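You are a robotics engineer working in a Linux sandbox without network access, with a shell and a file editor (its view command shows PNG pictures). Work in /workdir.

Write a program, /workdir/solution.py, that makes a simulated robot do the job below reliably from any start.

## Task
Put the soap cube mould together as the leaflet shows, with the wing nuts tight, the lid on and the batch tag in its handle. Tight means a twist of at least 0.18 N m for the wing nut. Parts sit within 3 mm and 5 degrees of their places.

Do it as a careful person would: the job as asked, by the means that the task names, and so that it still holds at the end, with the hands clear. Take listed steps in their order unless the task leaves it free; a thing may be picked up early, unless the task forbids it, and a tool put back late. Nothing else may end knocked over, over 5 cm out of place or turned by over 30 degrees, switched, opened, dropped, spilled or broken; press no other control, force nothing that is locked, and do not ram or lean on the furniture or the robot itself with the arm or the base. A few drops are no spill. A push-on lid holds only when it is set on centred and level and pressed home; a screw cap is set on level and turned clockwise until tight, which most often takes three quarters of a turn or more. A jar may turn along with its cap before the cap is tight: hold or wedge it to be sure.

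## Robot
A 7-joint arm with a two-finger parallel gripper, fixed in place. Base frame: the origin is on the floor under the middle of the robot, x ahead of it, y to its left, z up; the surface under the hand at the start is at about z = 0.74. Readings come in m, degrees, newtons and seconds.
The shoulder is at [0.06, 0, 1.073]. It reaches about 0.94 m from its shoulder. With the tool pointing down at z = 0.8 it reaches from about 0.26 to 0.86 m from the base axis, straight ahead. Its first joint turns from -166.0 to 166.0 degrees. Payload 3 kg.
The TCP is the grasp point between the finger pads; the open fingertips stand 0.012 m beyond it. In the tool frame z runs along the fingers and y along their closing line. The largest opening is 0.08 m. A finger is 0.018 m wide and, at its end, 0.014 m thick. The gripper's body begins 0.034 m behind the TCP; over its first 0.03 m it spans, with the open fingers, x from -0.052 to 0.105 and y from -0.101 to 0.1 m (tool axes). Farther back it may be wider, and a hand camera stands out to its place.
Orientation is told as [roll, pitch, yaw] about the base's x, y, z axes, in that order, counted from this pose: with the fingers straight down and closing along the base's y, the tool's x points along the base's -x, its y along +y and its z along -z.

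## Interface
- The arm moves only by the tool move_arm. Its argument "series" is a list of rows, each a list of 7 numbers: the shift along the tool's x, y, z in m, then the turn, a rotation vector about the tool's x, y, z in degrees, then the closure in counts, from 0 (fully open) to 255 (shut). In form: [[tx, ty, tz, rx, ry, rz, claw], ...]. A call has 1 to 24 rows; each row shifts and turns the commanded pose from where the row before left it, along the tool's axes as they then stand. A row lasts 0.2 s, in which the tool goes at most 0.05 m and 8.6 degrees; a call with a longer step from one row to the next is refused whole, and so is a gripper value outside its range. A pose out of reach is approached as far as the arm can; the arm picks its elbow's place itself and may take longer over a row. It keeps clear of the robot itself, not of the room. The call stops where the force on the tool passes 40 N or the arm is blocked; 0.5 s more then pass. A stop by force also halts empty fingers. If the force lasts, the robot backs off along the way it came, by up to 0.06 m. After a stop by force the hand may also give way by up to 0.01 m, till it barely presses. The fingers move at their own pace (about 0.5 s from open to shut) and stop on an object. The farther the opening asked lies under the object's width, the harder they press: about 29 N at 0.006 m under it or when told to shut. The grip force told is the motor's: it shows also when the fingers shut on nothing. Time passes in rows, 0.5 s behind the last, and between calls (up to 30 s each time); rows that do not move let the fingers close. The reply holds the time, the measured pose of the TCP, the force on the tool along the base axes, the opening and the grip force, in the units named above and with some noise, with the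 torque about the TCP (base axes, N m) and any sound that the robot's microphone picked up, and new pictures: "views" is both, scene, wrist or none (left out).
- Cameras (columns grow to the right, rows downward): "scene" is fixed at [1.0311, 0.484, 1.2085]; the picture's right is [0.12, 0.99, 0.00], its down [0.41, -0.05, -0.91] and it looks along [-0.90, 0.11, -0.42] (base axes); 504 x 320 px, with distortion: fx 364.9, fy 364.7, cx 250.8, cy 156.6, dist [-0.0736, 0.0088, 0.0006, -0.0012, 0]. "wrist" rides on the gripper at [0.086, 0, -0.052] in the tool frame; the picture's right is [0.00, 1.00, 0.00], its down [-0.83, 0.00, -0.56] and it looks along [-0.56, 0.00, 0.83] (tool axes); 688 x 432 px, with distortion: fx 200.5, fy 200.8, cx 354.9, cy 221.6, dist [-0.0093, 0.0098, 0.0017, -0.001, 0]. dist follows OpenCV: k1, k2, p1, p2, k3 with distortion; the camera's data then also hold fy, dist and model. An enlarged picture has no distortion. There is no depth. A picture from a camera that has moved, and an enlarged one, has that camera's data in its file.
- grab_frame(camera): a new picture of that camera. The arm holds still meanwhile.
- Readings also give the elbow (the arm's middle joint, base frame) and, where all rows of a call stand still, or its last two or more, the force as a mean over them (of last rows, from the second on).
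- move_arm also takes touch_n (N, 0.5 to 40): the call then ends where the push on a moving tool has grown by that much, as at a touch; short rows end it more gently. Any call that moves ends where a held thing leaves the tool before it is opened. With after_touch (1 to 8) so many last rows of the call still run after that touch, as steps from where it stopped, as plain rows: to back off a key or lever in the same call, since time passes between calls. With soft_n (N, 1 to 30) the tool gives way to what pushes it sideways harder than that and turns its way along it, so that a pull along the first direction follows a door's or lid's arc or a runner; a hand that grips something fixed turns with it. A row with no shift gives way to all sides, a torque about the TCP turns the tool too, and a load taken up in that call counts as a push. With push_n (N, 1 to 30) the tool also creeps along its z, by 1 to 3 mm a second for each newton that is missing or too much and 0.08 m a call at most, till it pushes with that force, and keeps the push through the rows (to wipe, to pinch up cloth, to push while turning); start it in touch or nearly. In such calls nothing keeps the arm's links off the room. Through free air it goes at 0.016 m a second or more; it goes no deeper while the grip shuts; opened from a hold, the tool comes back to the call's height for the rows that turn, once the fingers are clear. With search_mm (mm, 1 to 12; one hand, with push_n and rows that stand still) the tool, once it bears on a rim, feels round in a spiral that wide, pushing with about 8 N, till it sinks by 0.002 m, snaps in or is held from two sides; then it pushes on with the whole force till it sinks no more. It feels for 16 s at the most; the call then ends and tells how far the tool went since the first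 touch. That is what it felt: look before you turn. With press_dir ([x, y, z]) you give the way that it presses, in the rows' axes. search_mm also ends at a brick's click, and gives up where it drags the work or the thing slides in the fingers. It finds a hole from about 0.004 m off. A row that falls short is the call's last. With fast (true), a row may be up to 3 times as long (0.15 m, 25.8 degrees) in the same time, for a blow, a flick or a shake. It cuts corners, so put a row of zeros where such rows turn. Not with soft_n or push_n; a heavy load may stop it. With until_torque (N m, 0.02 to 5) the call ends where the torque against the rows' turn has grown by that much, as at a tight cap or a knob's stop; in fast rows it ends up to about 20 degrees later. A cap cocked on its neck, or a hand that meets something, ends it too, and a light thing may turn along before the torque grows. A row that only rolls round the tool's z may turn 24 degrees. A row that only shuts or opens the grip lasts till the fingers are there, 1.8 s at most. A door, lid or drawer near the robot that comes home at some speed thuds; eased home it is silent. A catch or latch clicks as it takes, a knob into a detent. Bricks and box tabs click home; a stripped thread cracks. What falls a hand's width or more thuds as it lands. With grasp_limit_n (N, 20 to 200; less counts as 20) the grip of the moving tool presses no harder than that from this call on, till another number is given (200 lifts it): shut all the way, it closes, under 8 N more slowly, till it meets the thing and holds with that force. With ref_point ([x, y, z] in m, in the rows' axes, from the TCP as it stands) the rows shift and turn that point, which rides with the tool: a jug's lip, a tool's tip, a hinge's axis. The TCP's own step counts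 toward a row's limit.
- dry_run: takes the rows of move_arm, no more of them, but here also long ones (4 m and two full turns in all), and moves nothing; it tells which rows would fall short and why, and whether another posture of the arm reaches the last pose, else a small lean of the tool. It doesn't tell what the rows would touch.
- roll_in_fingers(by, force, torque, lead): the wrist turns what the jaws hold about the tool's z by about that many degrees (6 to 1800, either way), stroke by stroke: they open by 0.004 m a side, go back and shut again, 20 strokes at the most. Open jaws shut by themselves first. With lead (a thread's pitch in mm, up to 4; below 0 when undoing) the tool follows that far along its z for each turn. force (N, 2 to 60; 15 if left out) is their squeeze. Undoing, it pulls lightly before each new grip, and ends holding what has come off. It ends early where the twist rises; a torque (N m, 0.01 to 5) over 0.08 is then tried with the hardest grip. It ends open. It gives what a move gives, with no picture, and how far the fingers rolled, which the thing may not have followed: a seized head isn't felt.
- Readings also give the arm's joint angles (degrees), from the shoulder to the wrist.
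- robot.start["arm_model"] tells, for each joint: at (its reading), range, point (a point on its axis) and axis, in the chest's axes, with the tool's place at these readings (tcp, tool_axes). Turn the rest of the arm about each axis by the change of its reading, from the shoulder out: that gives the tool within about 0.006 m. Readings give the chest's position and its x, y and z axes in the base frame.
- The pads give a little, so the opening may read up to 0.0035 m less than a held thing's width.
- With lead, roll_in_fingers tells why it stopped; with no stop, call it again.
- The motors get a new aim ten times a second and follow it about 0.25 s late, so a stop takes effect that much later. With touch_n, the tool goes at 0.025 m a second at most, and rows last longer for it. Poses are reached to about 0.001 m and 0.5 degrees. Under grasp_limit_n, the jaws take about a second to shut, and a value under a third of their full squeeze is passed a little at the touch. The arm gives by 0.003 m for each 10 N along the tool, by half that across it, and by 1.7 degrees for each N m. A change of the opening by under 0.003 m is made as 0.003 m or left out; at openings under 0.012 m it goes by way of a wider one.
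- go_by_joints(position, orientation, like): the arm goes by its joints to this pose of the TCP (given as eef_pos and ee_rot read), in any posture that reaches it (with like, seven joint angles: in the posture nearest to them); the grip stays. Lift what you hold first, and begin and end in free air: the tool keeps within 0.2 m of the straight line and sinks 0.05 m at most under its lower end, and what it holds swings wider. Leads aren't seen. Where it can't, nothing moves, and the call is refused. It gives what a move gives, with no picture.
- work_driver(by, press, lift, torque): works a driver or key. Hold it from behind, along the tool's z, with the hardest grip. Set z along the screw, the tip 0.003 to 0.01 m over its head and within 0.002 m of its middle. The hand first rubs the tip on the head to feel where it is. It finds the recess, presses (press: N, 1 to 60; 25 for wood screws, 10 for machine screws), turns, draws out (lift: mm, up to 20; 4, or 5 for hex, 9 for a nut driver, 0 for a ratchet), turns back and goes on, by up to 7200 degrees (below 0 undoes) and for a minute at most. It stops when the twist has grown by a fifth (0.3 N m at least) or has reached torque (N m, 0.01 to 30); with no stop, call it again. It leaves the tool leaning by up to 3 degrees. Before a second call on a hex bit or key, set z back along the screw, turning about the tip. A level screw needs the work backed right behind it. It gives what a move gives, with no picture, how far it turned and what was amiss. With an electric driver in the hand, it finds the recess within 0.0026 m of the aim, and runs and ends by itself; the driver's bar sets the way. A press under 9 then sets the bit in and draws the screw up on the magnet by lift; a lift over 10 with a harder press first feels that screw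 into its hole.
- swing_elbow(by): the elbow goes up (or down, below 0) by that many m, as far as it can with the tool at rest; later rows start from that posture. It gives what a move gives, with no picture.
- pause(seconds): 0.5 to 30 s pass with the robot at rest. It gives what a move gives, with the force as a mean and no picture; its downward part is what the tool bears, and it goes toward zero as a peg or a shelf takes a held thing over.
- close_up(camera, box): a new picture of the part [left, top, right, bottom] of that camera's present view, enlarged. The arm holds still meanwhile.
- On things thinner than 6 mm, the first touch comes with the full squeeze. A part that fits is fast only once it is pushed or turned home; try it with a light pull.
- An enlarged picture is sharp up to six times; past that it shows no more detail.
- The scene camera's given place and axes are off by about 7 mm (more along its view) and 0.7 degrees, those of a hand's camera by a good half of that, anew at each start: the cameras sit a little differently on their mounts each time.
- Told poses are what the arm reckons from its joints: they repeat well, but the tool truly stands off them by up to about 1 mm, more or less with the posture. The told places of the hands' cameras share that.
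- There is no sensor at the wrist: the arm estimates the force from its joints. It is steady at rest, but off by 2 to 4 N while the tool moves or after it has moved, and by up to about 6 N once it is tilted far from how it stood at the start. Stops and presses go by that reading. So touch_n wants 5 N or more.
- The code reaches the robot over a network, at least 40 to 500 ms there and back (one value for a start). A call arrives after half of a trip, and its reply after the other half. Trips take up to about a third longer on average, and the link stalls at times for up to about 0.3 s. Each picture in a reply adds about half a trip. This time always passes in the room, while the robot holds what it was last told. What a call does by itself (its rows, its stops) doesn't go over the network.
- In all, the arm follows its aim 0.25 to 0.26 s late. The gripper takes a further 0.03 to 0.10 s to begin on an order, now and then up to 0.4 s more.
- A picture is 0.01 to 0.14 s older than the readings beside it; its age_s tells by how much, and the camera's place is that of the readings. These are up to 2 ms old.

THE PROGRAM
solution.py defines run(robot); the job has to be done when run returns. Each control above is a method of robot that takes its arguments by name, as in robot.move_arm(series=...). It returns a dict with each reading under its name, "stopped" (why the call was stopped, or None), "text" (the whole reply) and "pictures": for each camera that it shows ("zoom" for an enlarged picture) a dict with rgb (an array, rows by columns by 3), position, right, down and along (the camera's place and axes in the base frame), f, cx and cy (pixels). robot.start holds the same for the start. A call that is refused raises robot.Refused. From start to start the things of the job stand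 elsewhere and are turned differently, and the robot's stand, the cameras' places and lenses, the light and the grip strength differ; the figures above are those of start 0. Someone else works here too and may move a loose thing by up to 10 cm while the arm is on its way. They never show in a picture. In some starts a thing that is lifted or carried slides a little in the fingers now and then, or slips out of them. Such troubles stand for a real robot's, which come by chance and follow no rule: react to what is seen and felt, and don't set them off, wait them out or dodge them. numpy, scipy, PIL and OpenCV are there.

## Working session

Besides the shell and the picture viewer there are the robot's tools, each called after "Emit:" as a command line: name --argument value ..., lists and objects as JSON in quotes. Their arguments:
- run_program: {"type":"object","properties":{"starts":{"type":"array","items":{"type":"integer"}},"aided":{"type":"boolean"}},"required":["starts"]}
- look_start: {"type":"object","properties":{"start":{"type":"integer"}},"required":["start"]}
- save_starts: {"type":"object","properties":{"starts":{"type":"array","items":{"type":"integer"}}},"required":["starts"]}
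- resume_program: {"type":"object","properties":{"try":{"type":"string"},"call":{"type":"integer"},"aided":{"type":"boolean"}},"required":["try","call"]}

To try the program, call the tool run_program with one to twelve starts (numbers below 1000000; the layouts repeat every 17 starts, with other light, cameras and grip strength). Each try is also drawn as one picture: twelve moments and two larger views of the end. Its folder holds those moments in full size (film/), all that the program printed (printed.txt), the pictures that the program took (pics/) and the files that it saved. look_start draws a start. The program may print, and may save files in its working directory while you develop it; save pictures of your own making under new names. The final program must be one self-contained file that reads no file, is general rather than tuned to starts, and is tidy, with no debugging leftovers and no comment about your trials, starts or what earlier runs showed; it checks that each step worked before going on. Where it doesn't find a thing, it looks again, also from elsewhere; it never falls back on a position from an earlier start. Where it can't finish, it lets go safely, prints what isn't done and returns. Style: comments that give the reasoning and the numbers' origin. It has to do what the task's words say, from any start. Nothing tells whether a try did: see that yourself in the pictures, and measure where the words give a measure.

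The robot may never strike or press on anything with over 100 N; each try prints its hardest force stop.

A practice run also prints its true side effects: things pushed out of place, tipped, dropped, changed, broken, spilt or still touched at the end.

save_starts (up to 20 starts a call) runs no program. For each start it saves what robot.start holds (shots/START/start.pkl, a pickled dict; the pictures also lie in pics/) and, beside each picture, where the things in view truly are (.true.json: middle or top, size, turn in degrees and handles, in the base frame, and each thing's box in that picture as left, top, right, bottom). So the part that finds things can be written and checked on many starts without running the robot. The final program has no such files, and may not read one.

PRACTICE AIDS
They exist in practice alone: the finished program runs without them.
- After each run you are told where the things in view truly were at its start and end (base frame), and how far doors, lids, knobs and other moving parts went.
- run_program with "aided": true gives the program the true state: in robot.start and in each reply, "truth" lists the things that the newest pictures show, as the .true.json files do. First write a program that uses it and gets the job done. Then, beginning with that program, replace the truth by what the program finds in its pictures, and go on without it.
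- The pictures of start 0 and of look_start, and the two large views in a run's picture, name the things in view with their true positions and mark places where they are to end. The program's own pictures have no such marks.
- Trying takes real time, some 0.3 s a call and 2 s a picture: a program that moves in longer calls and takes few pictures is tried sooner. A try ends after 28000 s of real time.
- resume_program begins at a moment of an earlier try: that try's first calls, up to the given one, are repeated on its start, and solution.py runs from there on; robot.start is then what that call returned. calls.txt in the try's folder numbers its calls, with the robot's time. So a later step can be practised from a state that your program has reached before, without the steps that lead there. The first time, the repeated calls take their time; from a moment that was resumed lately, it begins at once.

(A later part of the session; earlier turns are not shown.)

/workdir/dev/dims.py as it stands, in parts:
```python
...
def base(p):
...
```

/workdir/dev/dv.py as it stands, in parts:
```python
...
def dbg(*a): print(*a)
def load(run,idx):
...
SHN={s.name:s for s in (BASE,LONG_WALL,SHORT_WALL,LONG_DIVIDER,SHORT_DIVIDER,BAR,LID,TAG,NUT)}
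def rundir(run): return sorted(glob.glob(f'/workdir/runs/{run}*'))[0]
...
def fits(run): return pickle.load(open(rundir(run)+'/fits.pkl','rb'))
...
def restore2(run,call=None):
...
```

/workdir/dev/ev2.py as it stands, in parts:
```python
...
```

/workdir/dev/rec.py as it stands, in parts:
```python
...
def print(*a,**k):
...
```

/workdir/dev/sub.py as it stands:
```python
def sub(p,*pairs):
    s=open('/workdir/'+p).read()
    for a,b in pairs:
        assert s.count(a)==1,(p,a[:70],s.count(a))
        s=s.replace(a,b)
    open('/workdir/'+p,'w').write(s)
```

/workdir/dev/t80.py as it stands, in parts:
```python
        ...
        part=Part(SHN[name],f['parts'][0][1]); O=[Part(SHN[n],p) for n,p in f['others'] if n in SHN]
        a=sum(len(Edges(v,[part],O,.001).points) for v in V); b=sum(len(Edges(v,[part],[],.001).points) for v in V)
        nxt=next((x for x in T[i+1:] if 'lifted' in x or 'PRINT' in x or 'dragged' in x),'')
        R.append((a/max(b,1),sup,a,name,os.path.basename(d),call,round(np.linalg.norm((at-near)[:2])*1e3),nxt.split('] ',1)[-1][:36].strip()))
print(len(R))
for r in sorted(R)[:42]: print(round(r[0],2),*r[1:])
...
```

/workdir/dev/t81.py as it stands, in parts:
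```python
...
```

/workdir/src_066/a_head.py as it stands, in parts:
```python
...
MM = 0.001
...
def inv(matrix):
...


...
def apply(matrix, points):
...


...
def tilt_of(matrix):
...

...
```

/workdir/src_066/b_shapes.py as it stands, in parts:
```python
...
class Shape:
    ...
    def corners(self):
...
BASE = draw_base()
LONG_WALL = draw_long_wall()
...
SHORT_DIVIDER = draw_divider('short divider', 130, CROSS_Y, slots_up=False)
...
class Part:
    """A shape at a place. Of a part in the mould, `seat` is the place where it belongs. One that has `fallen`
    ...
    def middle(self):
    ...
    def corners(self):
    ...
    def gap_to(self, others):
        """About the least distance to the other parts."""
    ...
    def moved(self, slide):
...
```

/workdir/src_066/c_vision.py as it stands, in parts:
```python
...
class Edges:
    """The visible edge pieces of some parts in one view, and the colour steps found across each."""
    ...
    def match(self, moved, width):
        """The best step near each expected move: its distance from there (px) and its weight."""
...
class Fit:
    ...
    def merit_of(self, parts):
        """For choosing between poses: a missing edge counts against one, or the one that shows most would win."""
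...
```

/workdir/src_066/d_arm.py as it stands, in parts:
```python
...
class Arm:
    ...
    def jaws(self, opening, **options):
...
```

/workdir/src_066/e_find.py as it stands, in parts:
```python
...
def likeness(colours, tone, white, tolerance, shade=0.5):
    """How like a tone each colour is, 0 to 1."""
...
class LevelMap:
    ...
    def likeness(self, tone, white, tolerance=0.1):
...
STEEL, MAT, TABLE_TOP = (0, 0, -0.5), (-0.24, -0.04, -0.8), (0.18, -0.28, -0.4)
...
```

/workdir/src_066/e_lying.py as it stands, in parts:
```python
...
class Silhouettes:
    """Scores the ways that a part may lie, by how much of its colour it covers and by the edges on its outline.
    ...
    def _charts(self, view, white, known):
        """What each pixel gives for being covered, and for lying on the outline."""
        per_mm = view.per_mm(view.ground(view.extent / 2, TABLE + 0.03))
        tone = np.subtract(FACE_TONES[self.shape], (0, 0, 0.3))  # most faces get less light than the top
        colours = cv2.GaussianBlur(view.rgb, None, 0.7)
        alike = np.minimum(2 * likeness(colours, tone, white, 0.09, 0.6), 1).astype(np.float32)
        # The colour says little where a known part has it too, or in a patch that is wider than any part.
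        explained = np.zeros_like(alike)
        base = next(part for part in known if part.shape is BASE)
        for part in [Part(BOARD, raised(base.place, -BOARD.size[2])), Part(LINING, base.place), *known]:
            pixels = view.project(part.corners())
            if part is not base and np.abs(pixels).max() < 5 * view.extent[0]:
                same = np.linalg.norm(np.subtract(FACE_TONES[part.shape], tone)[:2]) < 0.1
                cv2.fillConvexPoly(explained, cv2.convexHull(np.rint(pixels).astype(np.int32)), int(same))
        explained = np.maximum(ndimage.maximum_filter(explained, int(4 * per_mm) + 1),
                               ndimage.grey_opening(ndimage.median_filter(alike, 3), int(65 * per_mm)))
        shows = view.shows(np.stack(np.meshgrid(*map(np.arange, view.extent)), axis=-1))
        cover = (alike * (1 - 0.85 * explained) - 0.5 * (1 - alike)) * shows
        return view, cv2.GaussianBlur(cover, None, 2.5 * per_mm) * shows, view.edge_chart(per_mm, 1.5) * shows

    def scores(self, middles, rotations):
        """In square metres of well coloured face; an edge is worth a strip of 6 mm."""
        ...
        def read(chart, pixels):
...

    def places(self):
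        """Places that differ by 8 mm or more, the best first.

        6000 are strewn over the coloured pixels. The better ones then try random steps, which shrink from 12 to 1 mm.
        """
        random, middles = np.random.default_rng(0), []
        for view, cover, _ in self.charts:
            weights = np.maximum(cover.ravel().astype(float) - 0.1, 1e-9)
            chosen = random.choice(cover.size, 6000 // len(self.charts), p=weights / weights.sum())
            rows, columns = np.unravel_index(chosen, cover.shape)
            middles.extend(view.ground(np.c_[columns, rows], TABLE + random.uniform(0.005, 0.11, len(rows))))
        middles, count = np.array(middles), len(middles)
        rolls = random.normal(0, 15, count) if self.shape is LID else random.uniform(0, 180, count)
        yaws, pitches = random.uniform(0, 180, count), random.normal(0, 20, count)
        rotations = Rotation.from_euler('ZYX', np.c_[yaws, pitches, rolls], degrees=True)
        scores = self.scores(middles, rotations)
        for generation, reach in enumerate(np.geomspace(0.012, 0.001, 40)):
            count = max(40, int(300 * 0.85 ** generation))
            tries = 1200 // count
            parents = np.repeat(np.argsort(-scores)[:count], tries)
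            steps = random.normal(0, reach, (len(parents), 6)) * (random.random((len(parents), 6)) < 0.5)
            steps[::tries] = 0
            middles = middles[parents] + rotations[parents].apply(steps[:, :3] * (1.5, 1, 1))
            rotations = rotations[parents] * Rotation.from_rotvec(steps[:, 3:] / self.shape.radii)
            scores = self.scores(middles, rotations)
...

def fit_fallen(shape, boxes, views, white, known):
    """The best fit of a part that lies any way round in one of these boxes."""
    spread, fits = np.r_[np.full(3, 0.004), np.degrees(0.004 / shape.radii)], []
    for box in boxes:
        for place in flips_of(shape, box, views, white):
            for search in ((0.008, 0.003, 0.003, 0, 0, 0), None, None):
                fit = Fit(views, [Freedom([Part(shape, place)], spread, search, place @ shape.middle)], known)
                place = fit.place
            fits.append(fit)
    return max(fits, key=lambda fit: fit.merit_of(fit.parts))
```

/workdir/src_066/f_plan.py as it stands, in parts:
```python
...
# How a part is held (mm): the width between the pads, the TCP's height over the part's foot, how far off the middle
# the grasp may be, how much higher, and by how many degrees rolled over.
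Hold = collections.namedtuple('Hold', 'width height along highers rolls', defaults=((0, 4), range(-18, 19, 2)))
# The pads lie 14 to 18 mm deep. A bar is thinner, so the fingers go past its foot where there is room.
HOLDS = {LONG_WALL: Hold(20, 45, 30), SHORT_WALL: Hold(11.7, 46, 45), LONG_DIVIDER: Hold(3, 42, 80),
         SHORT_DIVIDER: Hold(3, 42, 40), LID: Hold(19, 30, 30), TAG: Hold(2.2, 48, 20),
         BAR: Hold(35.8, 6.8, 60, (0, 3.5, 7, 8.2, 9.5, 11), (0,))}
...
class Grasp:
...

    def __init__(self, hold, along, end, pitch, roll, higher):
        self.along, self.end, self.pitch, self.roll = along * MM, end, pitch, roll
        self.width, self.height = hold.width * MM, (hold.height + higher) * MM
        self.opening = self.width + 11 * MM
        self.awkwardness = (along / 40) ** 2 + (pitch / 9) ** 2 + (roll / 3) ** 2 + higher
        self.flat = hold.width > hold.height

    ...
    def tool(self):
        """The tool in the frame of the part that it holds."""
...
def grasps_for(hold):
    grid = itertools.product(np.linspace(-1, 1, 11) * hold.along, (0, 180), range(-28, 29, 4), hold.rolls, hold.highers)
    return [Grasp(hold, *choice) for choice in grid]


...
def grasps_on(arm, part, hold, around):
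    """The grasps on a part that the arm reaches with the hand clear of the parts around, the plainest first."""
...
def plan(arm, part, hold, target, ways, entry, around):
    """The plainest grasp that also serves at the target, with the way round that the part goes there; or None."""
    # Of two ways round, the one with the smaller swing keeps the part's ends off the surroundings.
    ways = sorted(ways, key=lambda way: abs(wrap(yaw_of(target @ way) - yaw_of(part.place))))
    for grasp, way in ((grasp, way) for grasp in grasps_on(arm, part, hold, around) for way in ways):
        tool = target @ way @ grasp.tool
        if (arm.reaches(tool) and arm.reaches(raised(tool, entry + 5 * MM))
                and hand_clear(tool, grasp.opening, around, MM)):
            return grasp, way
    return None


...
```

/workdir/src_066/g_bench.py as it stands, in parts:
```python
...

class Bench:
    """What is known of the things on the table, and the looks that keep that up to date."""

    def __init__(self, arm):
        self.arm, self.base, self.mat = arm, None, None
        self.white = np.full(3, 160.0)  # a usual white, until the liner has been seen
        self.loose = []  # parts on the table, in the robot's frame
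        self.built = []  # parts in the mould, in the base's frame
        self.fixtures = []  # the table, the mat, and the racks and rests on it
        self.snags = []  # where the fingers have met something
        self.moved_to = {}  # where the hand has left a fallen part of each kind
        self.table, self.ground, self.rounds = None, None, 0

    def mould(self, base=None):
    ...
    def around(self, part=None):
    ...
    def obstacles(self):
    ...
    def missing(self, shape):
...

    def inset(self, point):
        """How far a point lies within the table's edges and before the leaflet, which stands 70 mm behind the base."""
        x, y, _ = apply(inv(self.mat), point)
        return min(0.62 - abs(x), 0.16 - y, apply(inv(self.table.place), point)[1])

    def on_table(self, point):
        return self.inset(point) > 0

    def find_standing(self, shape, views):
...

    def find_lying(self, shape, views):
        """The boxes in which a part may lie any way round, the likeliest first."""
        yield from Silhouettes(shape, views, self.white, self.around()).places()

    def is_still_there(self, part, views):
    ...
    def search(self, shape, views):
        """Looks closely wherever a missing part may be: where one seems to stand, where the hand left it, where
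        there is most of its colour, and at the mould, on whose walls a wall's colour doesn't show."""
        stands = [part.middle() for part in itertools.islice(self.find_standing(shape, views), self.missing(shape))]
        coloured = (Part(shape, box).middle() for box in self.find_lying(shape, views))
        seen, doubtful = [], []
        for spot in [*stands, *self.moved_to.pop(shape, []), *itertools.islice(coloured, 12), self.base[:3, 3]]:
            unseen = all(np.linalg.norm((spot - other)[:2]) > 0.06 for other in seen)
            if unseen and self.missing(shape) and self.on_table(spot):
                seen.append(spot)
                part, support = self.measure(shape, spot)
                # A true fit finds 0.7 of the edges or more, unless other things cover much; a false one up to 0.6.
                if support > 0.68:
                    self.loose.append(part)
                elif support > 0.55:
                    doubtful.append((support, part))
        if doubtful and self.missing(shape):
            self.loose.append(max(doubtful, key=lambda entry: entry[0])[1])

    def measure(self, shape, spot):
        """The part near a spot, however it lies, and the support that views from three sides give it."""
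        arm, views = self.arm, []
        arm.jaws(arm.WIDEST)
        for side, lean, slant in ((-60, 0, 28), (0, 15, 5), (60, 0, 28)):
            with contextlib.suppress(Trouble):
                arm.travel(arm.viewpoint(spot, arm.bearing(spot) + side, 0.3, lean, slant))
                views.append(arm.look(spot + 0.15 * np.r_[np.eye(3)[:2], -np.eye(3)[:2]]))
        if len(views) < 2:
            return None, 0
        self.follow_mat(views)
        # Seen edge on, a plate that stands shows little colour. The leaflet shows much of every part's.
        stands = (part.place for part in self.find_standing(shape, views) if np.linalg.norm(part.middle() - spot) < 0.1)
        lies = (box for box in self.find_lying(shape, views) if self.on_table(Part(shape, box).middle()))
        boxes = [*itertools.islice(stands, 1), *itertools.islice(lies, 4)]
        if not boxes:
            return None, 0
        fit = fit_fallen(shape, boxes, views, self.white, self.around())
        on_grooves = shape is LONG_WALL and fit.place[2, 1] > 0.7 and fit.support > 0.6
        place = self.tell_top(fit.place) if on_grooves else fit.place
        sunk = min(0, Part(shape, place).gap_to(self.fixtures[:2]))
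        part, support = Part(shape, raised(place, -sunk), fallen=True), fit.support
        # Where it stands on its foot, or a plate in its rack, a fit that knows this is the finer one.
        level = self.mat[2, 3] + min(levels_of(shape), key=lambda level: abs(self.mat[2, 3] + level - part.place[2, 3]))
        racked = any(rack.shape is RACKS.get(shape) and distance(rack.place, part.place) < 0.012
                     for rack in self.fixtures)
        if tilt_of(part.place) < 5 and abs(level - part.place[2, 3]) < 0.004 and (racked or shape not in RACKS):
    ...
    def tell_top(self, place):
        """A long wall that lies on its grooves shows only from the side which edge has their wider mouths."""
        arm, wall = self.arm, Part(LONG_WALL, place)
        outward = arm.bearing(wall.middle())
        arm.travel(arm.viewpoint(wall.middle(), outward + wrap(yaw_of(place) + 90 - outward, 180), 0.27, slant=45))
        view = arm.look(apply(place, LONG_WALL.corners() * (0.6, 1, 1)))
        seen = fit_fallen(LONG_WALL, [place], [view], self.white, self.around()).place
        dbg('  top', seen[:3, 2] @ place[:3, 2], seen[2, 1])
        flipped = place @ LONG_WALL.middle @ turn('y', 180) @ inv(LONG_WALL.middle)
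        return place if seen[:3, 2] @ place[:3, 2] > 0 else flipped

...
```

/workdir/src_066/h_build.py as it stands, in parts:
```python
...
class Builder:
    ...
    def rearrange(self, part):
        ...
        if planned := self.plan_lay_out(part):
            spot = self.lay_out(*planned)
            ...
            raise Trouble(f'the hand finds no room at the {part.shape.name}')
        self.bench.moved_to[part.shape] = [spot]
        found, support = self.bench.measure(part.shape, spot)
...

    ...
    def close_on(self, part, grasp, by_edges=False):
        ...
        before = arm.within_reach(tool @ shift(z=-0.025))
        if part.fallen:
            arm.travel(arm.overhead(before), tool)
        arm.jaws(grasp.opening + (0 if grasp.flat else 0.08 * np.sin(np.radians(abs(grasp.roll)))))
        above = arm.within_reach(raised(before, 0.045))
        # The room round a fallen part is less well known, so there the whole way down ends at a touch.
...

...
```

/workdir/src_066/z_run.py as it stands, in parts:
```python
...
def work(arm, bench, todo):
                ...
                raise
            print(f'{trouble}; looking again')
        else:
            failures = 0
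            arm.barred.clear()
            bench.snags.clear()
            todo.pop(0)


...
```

```bash
cd /workdir && grep -n "TABLE_TOP" src/*.py | head -3 && python3 - <<'E'
exec(open('/workdir/dev/sub.py').read())
sub('src/e_lying.py',
("""        # The colour says little where""","""        # The table's wood is only 0.13 yellower than the walls', so a pixel counts for the one that it is more like.
        alike *= likeness(colours, tone, white, 0.06, 0.6) > likeness(colours, TABLE_TOP, white, 0.06, 0.4)
        # The colour says little where"""))
E
python3 dev/t81.py
```

```text
src/e_find.py:121:STEEL, MAT, TABLE_TOP = (0, 0, -0.5), (-0.24, -0.04, -0.8), (0.18, -0.28, -0.4)
src/e_find.py:147:        mat, table = (chart.likeness(tone, white, 0.07) for tone in (MAT, TABLE_TOP))
6
0.7141430377960205
4.826428174972534
[585.64 647.65 751.8 ] 4.29
[583.61 646.35 754.6 ] 4.17
[586.26 645.91 757.34] 3.98
[583.91 646.29 758.38] 3.68
[580.57 645.98 764.81] 3.65
[582.23 646.15 762.75] 3.61
(np.float64(4.192575433106715), np.float64(0.001), 0, -1, 100)
```

View /workdir/m1.png

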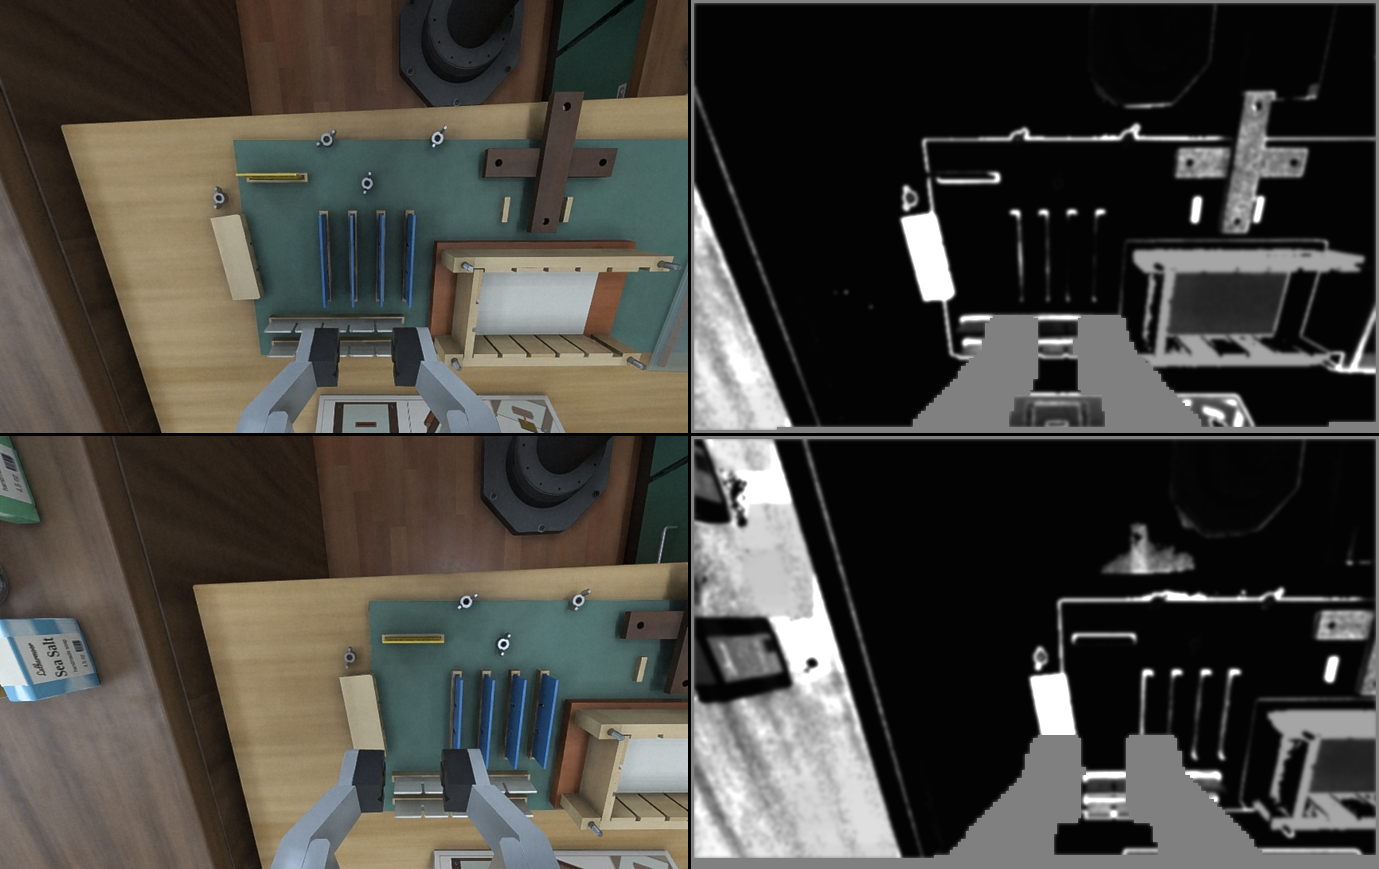

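```bash
cd /workdir && sed -i 's/likeness(colours, TABLE_TOP, white, 0.06, 0.4)/likeness(colours, TABLE_TOP, white, 0.06, 0.25)/' src/e_lying.py && python3 - <<'E'
s=open('/workdir/dev/t80.py').read()
s=s.replace("a=sum(len(Edges(v,[part],O,.001).points) for v in V); b=sum(len(Edges(v,[part],[],.001).points) for v in V)","ib=[p.shape for p in O].index(BASE); a=round(part.gap_to(O[ib:])*1e3,1); b=1; low=round(part.corners()[:,2].min()*1e3)")
s=s.replace("sup,a,name","sup,low,name").split("print(len(R))")[0]+"""
for r in sorted(R)[:34]: print(round(r[0],2),*r[1:])
print('low')
for r in sorted(R,key=lambda r:r[2])[:14]: print(round(r[0],2),*r[1:])
"""
open('/workdir/dev/t83.py','w').write(s)
E
python3 dev/t83.py
```

```text
-8.1 0.83 750 clamp bar 059_start7 499 9 lifted 2.2 [-0.2 -1.4 -0.8] [ 0.2
-8.0 0.56 751 long wall 060_start16 249 87 PRINT the hand finds no room at the
-8.0 0.75 755 short wall 066_start143 414 85 PRINT the hand finds no room at the
-8.0 0.91 737 short wall 066_start143 359 92 PRINT the hand finds no room at the
-7.9 0.87 750 clamp bar 059_start7 547 28 lifted 2.2 [-0.2 -1.4 -0.8] [ 0.2
-7.8 0.91 737 short wall 066_start143 466 92 PRINT the hand finds no room at the
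-7.8 0.92 738 short wall 066_start143 307 96 PRINT the hand finds no room at the
-7.3 0.91 735 short wall 066_start143 200 89 PRINT the hand finds no room at the
-7.2 0.81 750 clamp bar 059_start7 2433 2 dragged [177.49 -23.91 -30.65] [-0
-6.9 0.55 750 long wall 060_start16 334 87 lifted 0.0 [ 0.  -0.7 -1.4] [0.25
-6.8 0.55 763 clamp bar 059_start7 2315 81 lifted 0.0 [-0.4 -1.2  0.7] [ 0.
-6.8 0.9 737 short wall 066_start143 252 97 PRINT the hand finds no room at the
-6.1 0.62 794 clamp bar 059_start7 2405 88 dragged [177.49 -23.91 -30.65] [-0
-5.1 0.73 773 short divider 066_start144 353 131 PRINT the hand finds no room at the
-3.9 0.84 769 long divider 059_start7 306 97 dragged [-92.25  24.68 -21.87] [ 0
-3.9 0.87 770 long divider 059_start7 324 94 dragged [-94.02  18.77 -21.6 ] [ 0
-3.3 0.59 770 long divider 059_start7 342 99 PRINT the long divider is not where
-2.8 0.71 804 clamp bar 059_start7 2612 59 dragged [-12.59 -43.33  -2.6 ] [2.
-2.6 0.82 803 clamp bar 059_start7 2630 10 lifted 35.1 [ 0.3 -0.9 -0.9] [ 0.0
-0.3 0.72 775 short divider 066_start144 385 160 PRINT the hand finds no room at the
-0.2 0.87 750 long divider 059_start4 409 4 lifted 2.4 [-0.8  0.8 -1.3] [-0.16
-0.1 0.84 759 long wall 061_start7 107 153 lifted 50.0 [ 0.5 -0.9 -0.5] [ 0.1
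0.0 0.61 770 long divider 059_start7 377 23 dragged [-90.87  -4.98 -23.05] [ 1
-0.0 0.9 823 batch tag 059_start11 1425 0 lifted 49.1 [ 1.1 -1.2  0.5] [ 0.0
0.1 0.88 759 long wall 062_start7 110 137 lifted 50.0 [-0.2 -1.  -2.3] [ 0.3
0.3 0.83 759 long wall 061_start16 105 1 lifted 19.6 [ 0.4  0.3 -2.1] [0.01
0.3 0.85 750 long wall 061_start10 107 0 lifted 49.9 [ 1.1 -2.6 -1.1] [ 0.3
0.3 0.88 770 short divider 066_start144 526 149 PRINT the hand finds no room at the
0.3 0.9 770 short divider 066_start144 494 142 PRINT the hand finds no room at the
0.4 0.84 769 long divider 059_start7 288 45 dragged [-126.58   14.01  -29.44]
0.4 0.89 751 long wall 061_start10 213 0 lifted 49.9 [ 0.1 -1.8 -1.9] [ 0.1
0.5 0.79 750 long wall 062_start9 129 20 dragged [ 6.72  8.83 -1.95] [-1.6
0.5 0.88 778 long divider 059_start13 287 1 lifted 43.2 [-0.5 -1.6 -2.9] [ 0.3
0.5 0.89 770 short divider 066_start144 571 140 PRINT Stopped: the hand finds no roo
low
13.7 0.65 726 long wall 061_start9 392 132 PRINT GAVE UP long wall the hand fin
12.0 0.7 728 long wall 061_start9 326 135 PRINT the hand finds no room at the
12.6 0.68 730 long wall 061_start7 384 140 PRINT GAVE UP long wall the hand fin
136.1 0.55 731 long wall 061_start7 361 39 PRINT GAVE UP long wall the hand fin
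42.7 0.6 733 long divider 063_start128 598 8 lifted 3.0 [ 0.8 -0.6 -1.8] [ 0.06
82.7 0.62 734 clamp bar 063_start128 81 53 PRINT the long wall is not where it
4.0 0.56 735 long wall 063_start128 128 5 lifted 19.9 [-1.8  0.3 -2.8] [ 0.
2.4 0.57 735 long wall 063_start128 218 8 PRINT the fingers met something besi
5.2 0.58 735 long wall 063_start128 287 5 lifted 19.9 [-0.7  0.4 -2.8] [-0.0
-7.3 0.91 735 short wall 066_start143 200 89 PRINT the hand finds no room at the
127.9 0.55 736 long wall 061_start7 259 18 dragged [ 70.51  20.38 -11.94] [-0
128.5 0.56 737 long wall 061_start7 371 3 PRINT GAVE UP long wall the hand fin
-6.8 0.9 737 short wall 066_start143 252 97 PRINT the hand finds no room at the
-8.0 0.91 737 short wall 066_start143 359 92 PRINT the hand finds no room at the
```

```bash
cd /workdir && cat > dev/t84.py <<'E'
exec(open('/workdir/dev/dv.py').read())
import re
def measured(run,least=.68):
    d=rundir(run); F=fits(run)
    for l in open(d+'/dbg.txt'):
        if ']   measured ' in l and float(l.split()[-1])>least:
            sup=float(l.split()[-1]); call,k=map(int,re.match(r'\[(\d+)\|(\d+)',l).groups())
            name=l.split('measured ')[1].split(' near')[0]; at=np.array(l.split(' at [')[1].split(']')[0].split(),float)*1e-3
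            tilt=float(l.split('tilt ')[1].split()[0])
            C=[f for f in F[:k+1] if call-6<f['call']<=call and f['parts'][0][0]==name]
            f=min(C,key=lambda f:np.linalg.norm(Part(SHN[name],f['parts'][0][1]).middle()-at)+abs(f['support']-sup)*.05+abs(tilt_of(f['parts'][0][1])-tilt)*1e-3)
            p=Part(SHN[name],f['parts'][0][1],fallen=True); yield call,p.moved(at-p.middle())
if __name__=='__main__':
  run='066_start144'
  arm,bench,L=restore2(run); bench.loose=[p for p in bench.loose if p.shape is not SHORT_DIVIDER]
  for call,part in measured(run,.85):
    for play in (11,8,6):
        hold=HOLDS[part.shape]
        for g in grasps_for(hold): g.opening=g.width+play*MM
        t=time.time(); G=list(grasps_on(arm,part,hold,bench.obstacles()))
        print(call,play,len(G),[(round(g.along*1e3),g.pitch,g.roll,g.height) for g in G[:2]],round(time.time()-t))
E
python3 dev/t84.py
```

```text
452 11 10 [(-32, -12, 6, 0.042), (-32, -8, 8, 0.042)] 29
452 8 313 [(-32, -4, 4, 0.042), (-32, -12, 2, 0.042)] 34
452 6 539 [(-32, -4, 2, 0.042), (-32, -8, 2, 0.042)] 37
494 11 1 [(32, 8, -8, 0.042)] 31
494 8 257 [(32, 8, -4, 0.042), (32, 12, -4, 0.042)] 33
494 6 494 [(32, 4, -2, 0.042), (32, 8, -2, 0.042)] 36
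526 11 0 [] 30
526 8 246 [(32, 8, -4, 0.042), (32, 12, -4, 0.042)] 32
526 6 473 [(32, 4, -2, 0.042), (32, 8, -2, 0.042)] 36
571 11 7 [(-32, -12, 6, 0.042), (-32, -8, 8, 0.042)] 31
571 8 284 [(-32, -12, 2, 0.042), (-32, -8, 4, 0.042)] 34
571 6 517 [(-32, -4, 2, 0.042), (-32, -8, 2, 0.042)] 36
```

```bash
cd /workdir && python3 - <<'E'
exec(open('/workdir/dev/sub.py').read())
sub('src/e_lying.py',
("""    def places(self):
        \"\"\"Places that differ by 8 mm or more, the best first.
""","""    def places(self, allowed):
        \"\"\"Places that differ by 8 mm or more, the best first; `allowed` tells where the middle may be.
"""),
("""        scores = self.scores(middles, rotations)
        for generation""","""        scores = self.scores(middles, rotations) + allowed(middles)
        for generation"""),
("""            scores = self.scores(middles, rotations)
""","""            scores = self.scores(middles, rotations) + allowed(middles)
"""),
("""def fit_fallen(shape, boxes, views, white, known):
    \"\"\"The best fit of a part that lies any way round in one of these boxes.\"\"\"
""","""def fits_fallen(shape, boxes, views, white, known):
    \"\"\"The fits of a part that lies any way round in one of these boxes, the best first.\"\"\"
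"""),
("""    return max(fits, key=lambda fit: fit.merit_of(fit.parts))
""","""    return sorted(fits, key=lambda fit: -fit.merit_of(fit.parts))
"""))
sub('src/g_bench.py',
("""        self.moved_to = {}  # where the hand has left a fallen part of each kind
""","""        self.left_at = []  # where the hand has last left or lost a part
"""),
("""    def inset(self, point):
        \"\"\"How far a point lies within the table's edges and before the leaflet, which stands 70 mm behind the base.\"\"\"
        x, y, _ = apply(inv(self.mat), point)
        return min(0.62 - abs(x), 0.16 - y, apply(inv(self.table.place), point)[1])

    def on_table(self, point):
        return self.inset(point) > 0
""","""    def inset(self, points):
        \"\"\"How far points lie within the table's edges and before the leaflet, which stands 70 mm behind the base.\"\"\"
        x, y, _ = apply(inv(self.mat), points).T
        return np.min([0.62 - abs(x), 0.16 - y, apply(inv(self.table.place), points).T[1]], axis=0)

    def on_table(self, points):
        return self.inset(points) > 0
"""),
("""    def find_lying(self, shape, views):
        \"\"\"The boxes in which a part may lie any way round, the likeliest first.\"\"\"
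        yield from Silhouettes(shape, views, self.white, self.around()).places()
""","""    def find_lying(self, shape, views, seen=()):
        \"\"\"The boxes in which a part may lie any way round, away from the spots already seen; the likeliest first.\"\"\"
        silhouettes = Silhouettes(shape, views, self.white, self.around())
        return silhouettes.places(lambda middles: self.on_table(middles) & away_from(middles, seen))
"""),
("""        coloured = (Part(shape, box).middle() for box in self.find_lying(shape, views))
        seen, doubtful = [], []
        for spot in [*stands, *self.moved_to.pop(shape, []), *itertools.islice(coloured, 12), self.base[:3, 3]]:
            unseen = all(np.linalg.norm((spot - other)[:2]) > 0.06 for other in seen)
            if unseen and self.missing(shape) and self.on_table(spot):
""","""        left_at = [np.r_[spot[:2], self.mat[2, 3]] for spot in self.left_at]
        seen, doubtful = [], []
        coloured = (Part(shape, next(self.find_lying(shape, views, seen))).middle() for _ in range(3))
        for spot in itertools.chain(stands, left_at, coloured, [self.base[:3, 3]]):
            if self.on_table(spot) and away_from(spot, seen):
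"""),
("""                    doubtful.append((support, part))
        if doubtful and self.missing(shape):
""","""                    doubtful.append((support, part))
            if not self.missing(shape):
                return
        if doubtful:
"""),
("""    def measure(self, shape, spot):
""","""    def measure(self, shape, spot, may_follow=True):
"""),
("""        lies = (box for box in self.find_lying(shape, views) if self.on_table(Part(shape, box).middle()))
        boxes = [*itertools.islice(stands, 1), *itertools.islice(lies, 4)]
        if not boxes:
            return None, 0
        fit = fit_fallen(shape, boxes, views, self.white, self.around())
""","""        boxes = [*itertools.islice(stands, 1), *itertools.islice(self.find_lying(shape, views), 4)]
        # Inside the mould, a false fit shows only the few edges that suit it. A true one dips in by 3 mm at the most.
        fits = fits_fallen(shape, boxes, views, self.white, self.around())
        fit = next((fit for fit in fits if Part(shape, fit.place).gap_to(self.mould()) > -4.5 * MM), None)
        if fit is None:
            return None, 0
        middle = Part(shape, fit.place).middle()
        if may_follow and fit.support > 0.55 and away_from(middle, [spot]):
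            return self.measure(shape, middle, may_follow=False)
"""),
("""        seen = fit_fallen(LONG_WALL, [place], [view], self.white, self.around()).place
""","""        seen = fits_fallen(LONG_WALL, [place], [view], self.white, self.around())[0].place
"""),
("""class Bench:
""","""def away_from(points, spots):
    \"\"\"Whether points lie over 60 mm from all these spots. Farther off, a close look at a spot may cut a part off.\"\"\"
    return np.all([np.linalg.norm((points - spot)[..., :2], axis=-1) > 0.06 for spot in spots], axis=0)


class Bench:
"""))
sub('src/h_build.py',
("self.bench.moved_to[part.shape] = [spot]","self.bench.left_at = [spot]"),
("""        arm.jaws(grasp.opening + (0 if grasp.flat else 0.08 * np.sin(np.radians(abs(grasp.roll)))))
""","""        # A part that is to lean with the hand has its top off the middle between the jaws until they shut.
        arm.jaws(grasp.opening + (0 if grasp.flat or part.fallen else 0.08 * np.sin(np.radians(abs(grasp.roll)))))
"""))
sub('src/f_plan.py',
("""# the grasp may be, how much higher, and by how many degrees rolled over.
Hold = collections.namedtuple('Hold', 'width height along highers rolls', defaults=((0, 4), range(-18, 19, 2)))
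""","""# the grasp may be, how much higher, by how many degrees rolled over, and how much wider the jaws come down.
Hold = collections.namedtuple('Hold', 'width height along highers rolls plays',
                              defaults=((0, 4), range(-18, 19, 2), (11,)))
"""),
("def __init__(self, hold, along, end, pitch, roll, higher):","def __init__(self, hold, along, end, pitch, roll, higher, play):"),
("self.opening = self.width + 11 * MM","self.opening = self.width + play * MM"),
("(roll / 3) ** 2 + higher\n","(roll / 3) ** 2 + higher + 2 * (hold.plays[0] - play)\n"),
("""    grid = itertools.product(np.linspace(-1, 1, 11) * hold.along, (0, 180), range(-28, 29, 4), hold.rolls, hold.highers)
""","""    alongs = np.linspace(-1, 1, 11) * hold.along
    grid = itertools.product(alongs, (0, 180), range(-28, 29, 4), hold.rolls, hold.highers, hold.plays)
"""),
("""    # Of two ways round,""","""    if part.fallen:
        hold = hold._replace(plays=(*hold.plays, 7))  # in a tight place: what arm and camera may be off, to each side
    # Of two ways round,"""))
sub('src/z_run.py',
("""            print(f'{trouble}; looking again')
""","""            print(f'{trouble}; looking again')
            if arm.load is not None:
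                taken_at, _ = arm.load
                bench.left_at = [arm.tool[:3, 3], taken_at[:3, 3]]
"""),
("""            bench.snags.clear()
""","""            bench.snags.clear()
            bench.left_at.clear()
"""))
E
grep -n "def apply" -A3 src/a_head.py; grep -n "fit_fallen\|moved_to" src/*.py dev/x_*.py; sed -n '/\[7[0-9][0-9]|/,/\[90[0-9]|/p' runs/066_start161/dbg.txt | grep -v "mould\|spots\|  mat" | cut -c1-170 | head -50
```

```text
58:def apply(matrix, points):
59-    return np.asarray(points) @ matrix[:3, :3].T + matrix[:3, 3]
60-
61-
[701|542]    stopped: stopped in row 4: the force on the tool changed by as much as was aske [ 1.2 -1.2 -0.4] [0.09 0.29 0.19] 31.4
[701|542]   on stud [ 0.11 -0.21  8.06 -0.07  0.18 -0.06] [ 1.2 -1.2 -0.4]
[704|542]   turned  [-0.73  0.35  6.86 -0.17  0.18 -0.26] [ 0.6 -6.   1.1] [0.16 0.28 0.14]
[713|566]   nut [-25.5  776.64 836.7 ] tilt 1.07 xtilt -0.92 yaw -87.93 low 836.54 0.86
[763|566]    stopped: stopped in row 9: the torque grew by the amount asked; the commanded p [ 1.3 -1.8  0.5] [0.06 0.35 0.2 ] 21.1
[764|566]   free [0.18 0.66 0.16] 153.2
[765|566]    stopped: stopped in row 13: the torque grew by the amount asked; the commanded  [2.9 0.9 0.8] [-0.14  0.38  0.87] 17.2
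[765|566]   tight True stroke 10 lean 0 [-0.14  0.38  0.87] [2.9 0.9 0.8] 138.0 17.2
[773|590]   nut [-25.66 776.69 830.43] tilt 0.71 xtilt 0.61 yaw 173.16 low 830.33 0.86
[773|590] ===== nut [ 0.12 -0.07] pitch 0.0 yaws 335.52 71.52 t 1504.0
[773|590]   shift nut 18.99 tilt 0.46 leans 20 then 45 swing -120 [-64.55 497.62 749.8 ]
[777|591]   over nut [ 0.2  -0.07  0.    0.    0.    0.18] 0.85
[781|591]   at nut [ 0.02 -0.04 -0.21  0.09  0.1  -0.03] [ 0.5 -2.4  1.1]
[783|591]   lifted 0.0 [ 3.2  0.6 -0.6]
[783|591] PRINT the fingers missed the wing nut; looking again
[795|622]   nut [231.89 629.96 853.  ] tilt 117.36 xtilt 57.38 yaw -144.11 low 831.74 0.41
[816|649]   nut [237.68 586.49 750.58] tilt 0.45 xtilt -0.21 yaw -49.42 low 750.51 0.81
[816|649] survey 5 views, missing []
[816|649] ===== nut [ 0.12 -0.07] pitch 0.0 yaws 335.5 71.5 t 1607.3
[816|649]   shift nut 16.6 tilt 0.14 leans 30 then 50 swing -150 [-96.93 497.67 749.8 ]
[820|650]   over nut [ 0.42 -0.49  0.   -0.    0.   -0.56] 0.82
[824|650]   at nut [ 0.33  0.15  0.37 -0.06  0.1  -0.07] [1.6 0.1 0.6]
[826|650]   lifted 0.0 [ 1.6 -1.5  0.1]
[826|650] PRINT the fingers missed the wing nut; looking again
[838|681]   nut [243.47 626.46 844.84] tilt 118.77 xtilt 25.57 yaw -105.67 low 828.51 0.39
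[863|708]   nut [237.68 585.32 750.16] tilt 0.36 xtilt 0.21 yaw 121.42 low 750.1 0.82
[863|708] survey 6 views, missing []
[863|708] ===== nut [ 0.12 -0.07] pitch 0.0 yaws 335.49 71.49 t 1712.8
[863|708]   shift nut 16.6 tilt 0.15 leans 25 then 50 swing -120 [ -0.78 498.06 749.8 ]
[867|709]   over nut [0.52 0.04 0.   0.   0.   0.07] 0.8
[871|709]   at nut [-0.05  0.29 -0.46 -0.06 -0.2   0.08] [ 1.6 -0.6  0.6]
[873|709]   lifted 14.5 [-0.1 -0.2 -1. ]
[882|709]    stopped: a row fell short [ 1.9  0.8 -0.1] [-0.28  0.45  0.19] 14.5
[882|709] PRINT the arm was stopped on its way: a row fell short; looking again
[887|709]    stopped: stopped in row 7: the force on the tool changed by as much as was aske [ 3.3 -1.   3. ] [-0.06  0.54  0.41] 14.5
[899|740]   nut [230.56 631.2  855.9 ] tilt 117.35 xtilt 58.46 yaw -147.36 low 834.55 0.45
[920|767]   nut [238.41 584.28 750.34] tilt 0.38 xtilt -0.12 yaw -57.43 low 750.28 0.82
[920|767] survey 5 views, missing []
[920|767] ===== nut [ 0.12 -0.07] pitch 0.0 yaws 335.5 71.5 t 1848.3
[920|767]   right nut 16.28 tilt 0.12 leans 25 -25 swing 0 [239.   497.49 749.8 ]
[924|768]   over nut [ 0.37 -0.6   0.    0.    0.   -0.37] 0.82
[928|768]   at nut [ 0.33 -0.11 -0.2  -0.24 -0.1  -0.09] [ 1.3 -1.5  1.3]
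[930|768]   lifted 14.9 [-0.7 -1.7  0.1]
[937|768]    stopped: stopped in row 6: the force on the tool changed by as much as was aske [ 2.7 -2.7  3.4] [0.08 0.36 0.24] 14.9
[937|768]   set down [ 0.21  0.06 -0.56  0.03  0.    0.06] [ 2.7 -2.7  3.4]
[946|792]   nut [238.24 497.73 750.82] tilt 0.46 xtilt 0.01 yaw -57.31 low 750.75 0.82
[950|793]   over nut [-0.65 -0.37 -0.    0.   -0.   -0.3 ] 0.8
[954|793]   at nut [-0.14  0.19  0.32 -0.1   0.3  -0.31] [1.5 0.4 2.4]
[956|793]   lifted 31.4 [ 2.2 -1.5  0.3]
[965|795]   in hand [-0.09  0.41 -0.32  0.13 -0.09 -0.03]
```

```bash
cd /workdir && cat > dev/ev3.py <<'E'
"ev3.py RUN a b [a b ..]: poses and openings"
import pickle,sys,glob,numpy as np,re
np.set_printoptions(precision=4,suppress=True,linewidth=200)
L=pickle.load(open(glob.glob('/workdir/runs/'+sys.argv[1]+'*')[0]+'/rec.pkl','rb')); A=list(map(int,sys.argv[2:]))
for a,b in zip(A[::2],A[1::2]):
  for i in range(a,b+1):
    n,k,r=L[i]
    if n=='close_up': continue
    x=[l for l in r.get('text','').split('\n') if re.match('out of|heard|stopped',l)]
    print(i,n[:4],len(k.get('series',[])),np.array(r.get('eef_pos',0)),np.round(r.get('ee_rot',0)),r.get('gripper_width'),r.get('wrist_force'),r.get('refused','')[:60],*[y[:70] for y in x])
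E
python3 dev/ev3.py 066_start161 780 783 823 826 870 873; python3 dev/ev2.py 066_start161 874 882; for d in runs/0[56]*_start{93,110,127,144}; do echo $d; grep "shift nut\|right nut\|PRINT" $d/dbg.txt | grep -v "real s" | cut -c1-120 | head -12; done 2>/dev/null | grep -v divider
```

```text
780 move 4 [0.2391 0.5853 0.7819] [ -0. -20. 128.] 0.0281 [-0.9, -1.8, -0.2] 
781 move 5 [0.2391 0.5852 0.7766] [ -0. -20. 128.] 0.0281 [0.5, -2.4, 1.1] 
782 move 1 [0.2391 0.5852 0.7768] [ -0. -20. 128.] 0.0 [0.4, -2.4, 0.9] 
783 move 4 [0.2392 0.5847 0.8016] [ -0. -20. 128.] 0.0 [3.2, 0.6, -0.6] 
823 move 4 [0.2411 0.5811 0.7834] [  0.  30. -60.] 0.0261 [1.4, -1.2, -0.2] 
824 move 5 [0.2411 0.5811 0.7777] [  0.  30. -60.] 0.0261 [1.6, 0.1, 0.6] 
825 move 1 [0.241  0.5811 0.7778] [  0.  30. -60.] 0.0 [1.5, 0.1, 0.3] 
826 move 4 [0.241  0.5811 0.8029] [  0.  30. -60.] 0.0 [1.6, -1.5, 0.1] 
870 move 4 [0.2378 0.5858 0.7716] [  0. -25. 111.] 0.0261 [2.8, -0.7, 1.4] 
871 move 5 [0.2378 0.5856 0.767 ] [  0. -25. 111.] 0.0261 [1.6, -0.6, 0.6] 
872 move 1 [0.2378 0.5856 0.7668] [  0. -25. 111.] 0.0145 [1.7, 0.4, 3.1] 
873 move 4 [0.2378 0.5857 0.7915] [  0. -25. 111.] 0.0145 [-0.1, -0.2, -1.0] 
874 move 6 [0.238 0.586 0.95 ] [0.1, -25.1, 111.4] [ 49.  15.  24. 126.  26.  23. -63.] 
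875 go_b  [0.238 0.527 0.951] [0.0, 0.1, 71.4] [ 71.  10.   1. 124.  -0.  45.   0.] 
876 move 2 [0.238 0.528 0.95 ] [0.1, 0.0, 71.5] [ 71.  10.   1. 124.  -0.  45.   0.] 
877 go_b (array([-0.   ,  0.498,  0.95 ]), array([  0., -25.,  -9.]), array([ 97.,  25.,   0., 105.,   0.,  50., 105.])) 0 None 0 it found no way there; nothing moved
878 go_b  [0.    0.499 0.949] [-0.5, -25.0, -7.8] [164.  15. -61. 129. -13.  54. 118.] 
879 move 2 [0.    0.499 0.949] [-0.5, -25.0, -8.3] [164.  15. -61. 129. -13.  54. 119.] 
880 go_b (array([-0.   ,  0.498,  0.95 ]), array([  0., -25.,  -9.]), array([ 97.,  25.,   0., 105.,   0.,  50., 105.])) 0 None 0 it found no way there; nothing moved
881 go_b  [0.    0.499 0.949] [-0.5, -25.0, -8.3] [164.  15. -61. 129. -13.  54. 119.] 
882 move 7 [0.    0.5   0.902] [-0.5, -25.0, -8.3] [158.  22. -56. 130.  -7.  48. 117.]  out of reach, approached as far as the arm can: row 2 (row 2: the arm would meet the robot's body; short by 0.008 m and 0.0 degrees)
runs/051_start93
[126|57] PRINT the arm was stopped on its way: stopped in row 5: the held thing left the tool; the commanded pose is now
[369|147] PRINT the clamp bar is not where it was; looking again
[414|180] PRINT the clamp bar is not where it was; looking again
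[529|325] PRINT a wing nut has come off its stud; looking again
[729|675]   right nut 33.0 tilt -123.81 leans 15 -45 swing 60 [495.62 656.99 749.03]
[753|700]   shift nut 19.0 tilt 0.48 leans 20 then 50 swing -90 [-31.93 511.33 749.03]
[763|701] PRINT the fingers missed the wing nut; looking again
[874|1000]   shift nut 16.6 tilt 0.14 leans 30 then 45 swing 30 [240.12 496.19 749.03]
[989|1076]   shift nut 31.61 tilt -96.37 leans 0 then 50 swing 120 [-47.93 511.28 749.03]
[1013|1101]   right nut 31.57 tilt 95.24 leans 25 50 swing -150 [-47.93 511.28 749.03]
[1024|1102] PRINT the fingers missed the wing nut; looking again
[1111|1305]   right nut 31.42 tilt 96.52 leans 25 50 swing 120 [-111.98  527.08  749.03]
runs/057_start110
[605|345]   right nut 33.0 tilt -124.6 leans 15 -45 swing 0 [-96.52 529.   747.9 ]
[631|370]   shift nut 18.99 tilt -0.26 leans 20 then 50 swing 120 [-240.44  593.17  747.9 ]
[642|371] PRINT the fingers missed the wing nut; looking again
[684|453]   right nut 16.28 tilt -0.17 leans 25 -25 swing 0 [239.84 496.57 747.9 ]
[804|529]   shift nut 31.76 tilt -96.04 leans 0 then 50 swing -150 [-48.16 496.13 747.9 ]
[829|554]   right nut 31.6 tilt 95.81 leans 25 50 swing 180 [-32.16 496.16 747.9 ]
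[832|554] PRINT the arm was stopped on its way: a row fell short; looking again
[869|612]   right nut 31.66 tilt 95.61 leans 35 30 swing -120 [-304.71  577.53  747.9 ]
runs/063_start127
[601|347]   right nut 33.0 tilt -123.54 leans 15 -45 swing 120 [496.57 640.58 749.41]
[614|348] PRINT the arm found no way to a pose; looking again
[657|430]   right nut 16.28 tilt 0.14 leans 25 -25 swing 0 [240.93 496.33 749.41]
[772|506]   right nut 33.0 tilt -123.57 leans 15 -45 swing -120 [320.93 496.44 749.41]
[796|531]   right nut 31.58 tilt 96.13 leans 25 50 swing -90 [240.93 496.33 749.41]
runs/065_start144
[225|212] PRINT the arm was stopped on its way: stopped in row 5: the held thing left the tool; the commanded pose is no
[646|515]   right nut 33.0 tilt -123.58 leans 15 -45 swing 30 [-31.37 512.97 749.48]
[671|540]   shift nut 18.99 tilt 1.05 leans 25 then 45 swing 60 [272.63 513.79 749.48]
[682|541] PRINT the fingers missed the wing nut; looking again
[727|623]   right nut 16.28 tilt 0.21 leans 35 -35 swing 60 [240.75 498.1  749.48]
[845|699]   shift nut 31.96 tilt -96.23 leans 0 then 50 swing 180 [-127.48  560.81  749.48]
[870|724]   right nut 31.62 tilt 95.66 leans 20 50 swing 180 [-111.36  528.87  749.48]
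[877|725] PRINT the hand met something over a wing nut; looking again
[910|783]   right nut 31.66 tilt 95.8 leans 20 50 swing 150 [-47.29 497.25 749.48]
[917|784] PRINT the hand met something over a wing nut; looking again
[953|842]   right nut 31.59 tilt 95.94 leans 20 50 swing 150 [-47.1  497.07 749.48]
[960|843] PRINT the hand met something over a wing nut; looking again
runs/066_start144
[307|239] PRINT the arm was stopped on its way: the held thing left the tool; the commanded pose is now the measured one
```

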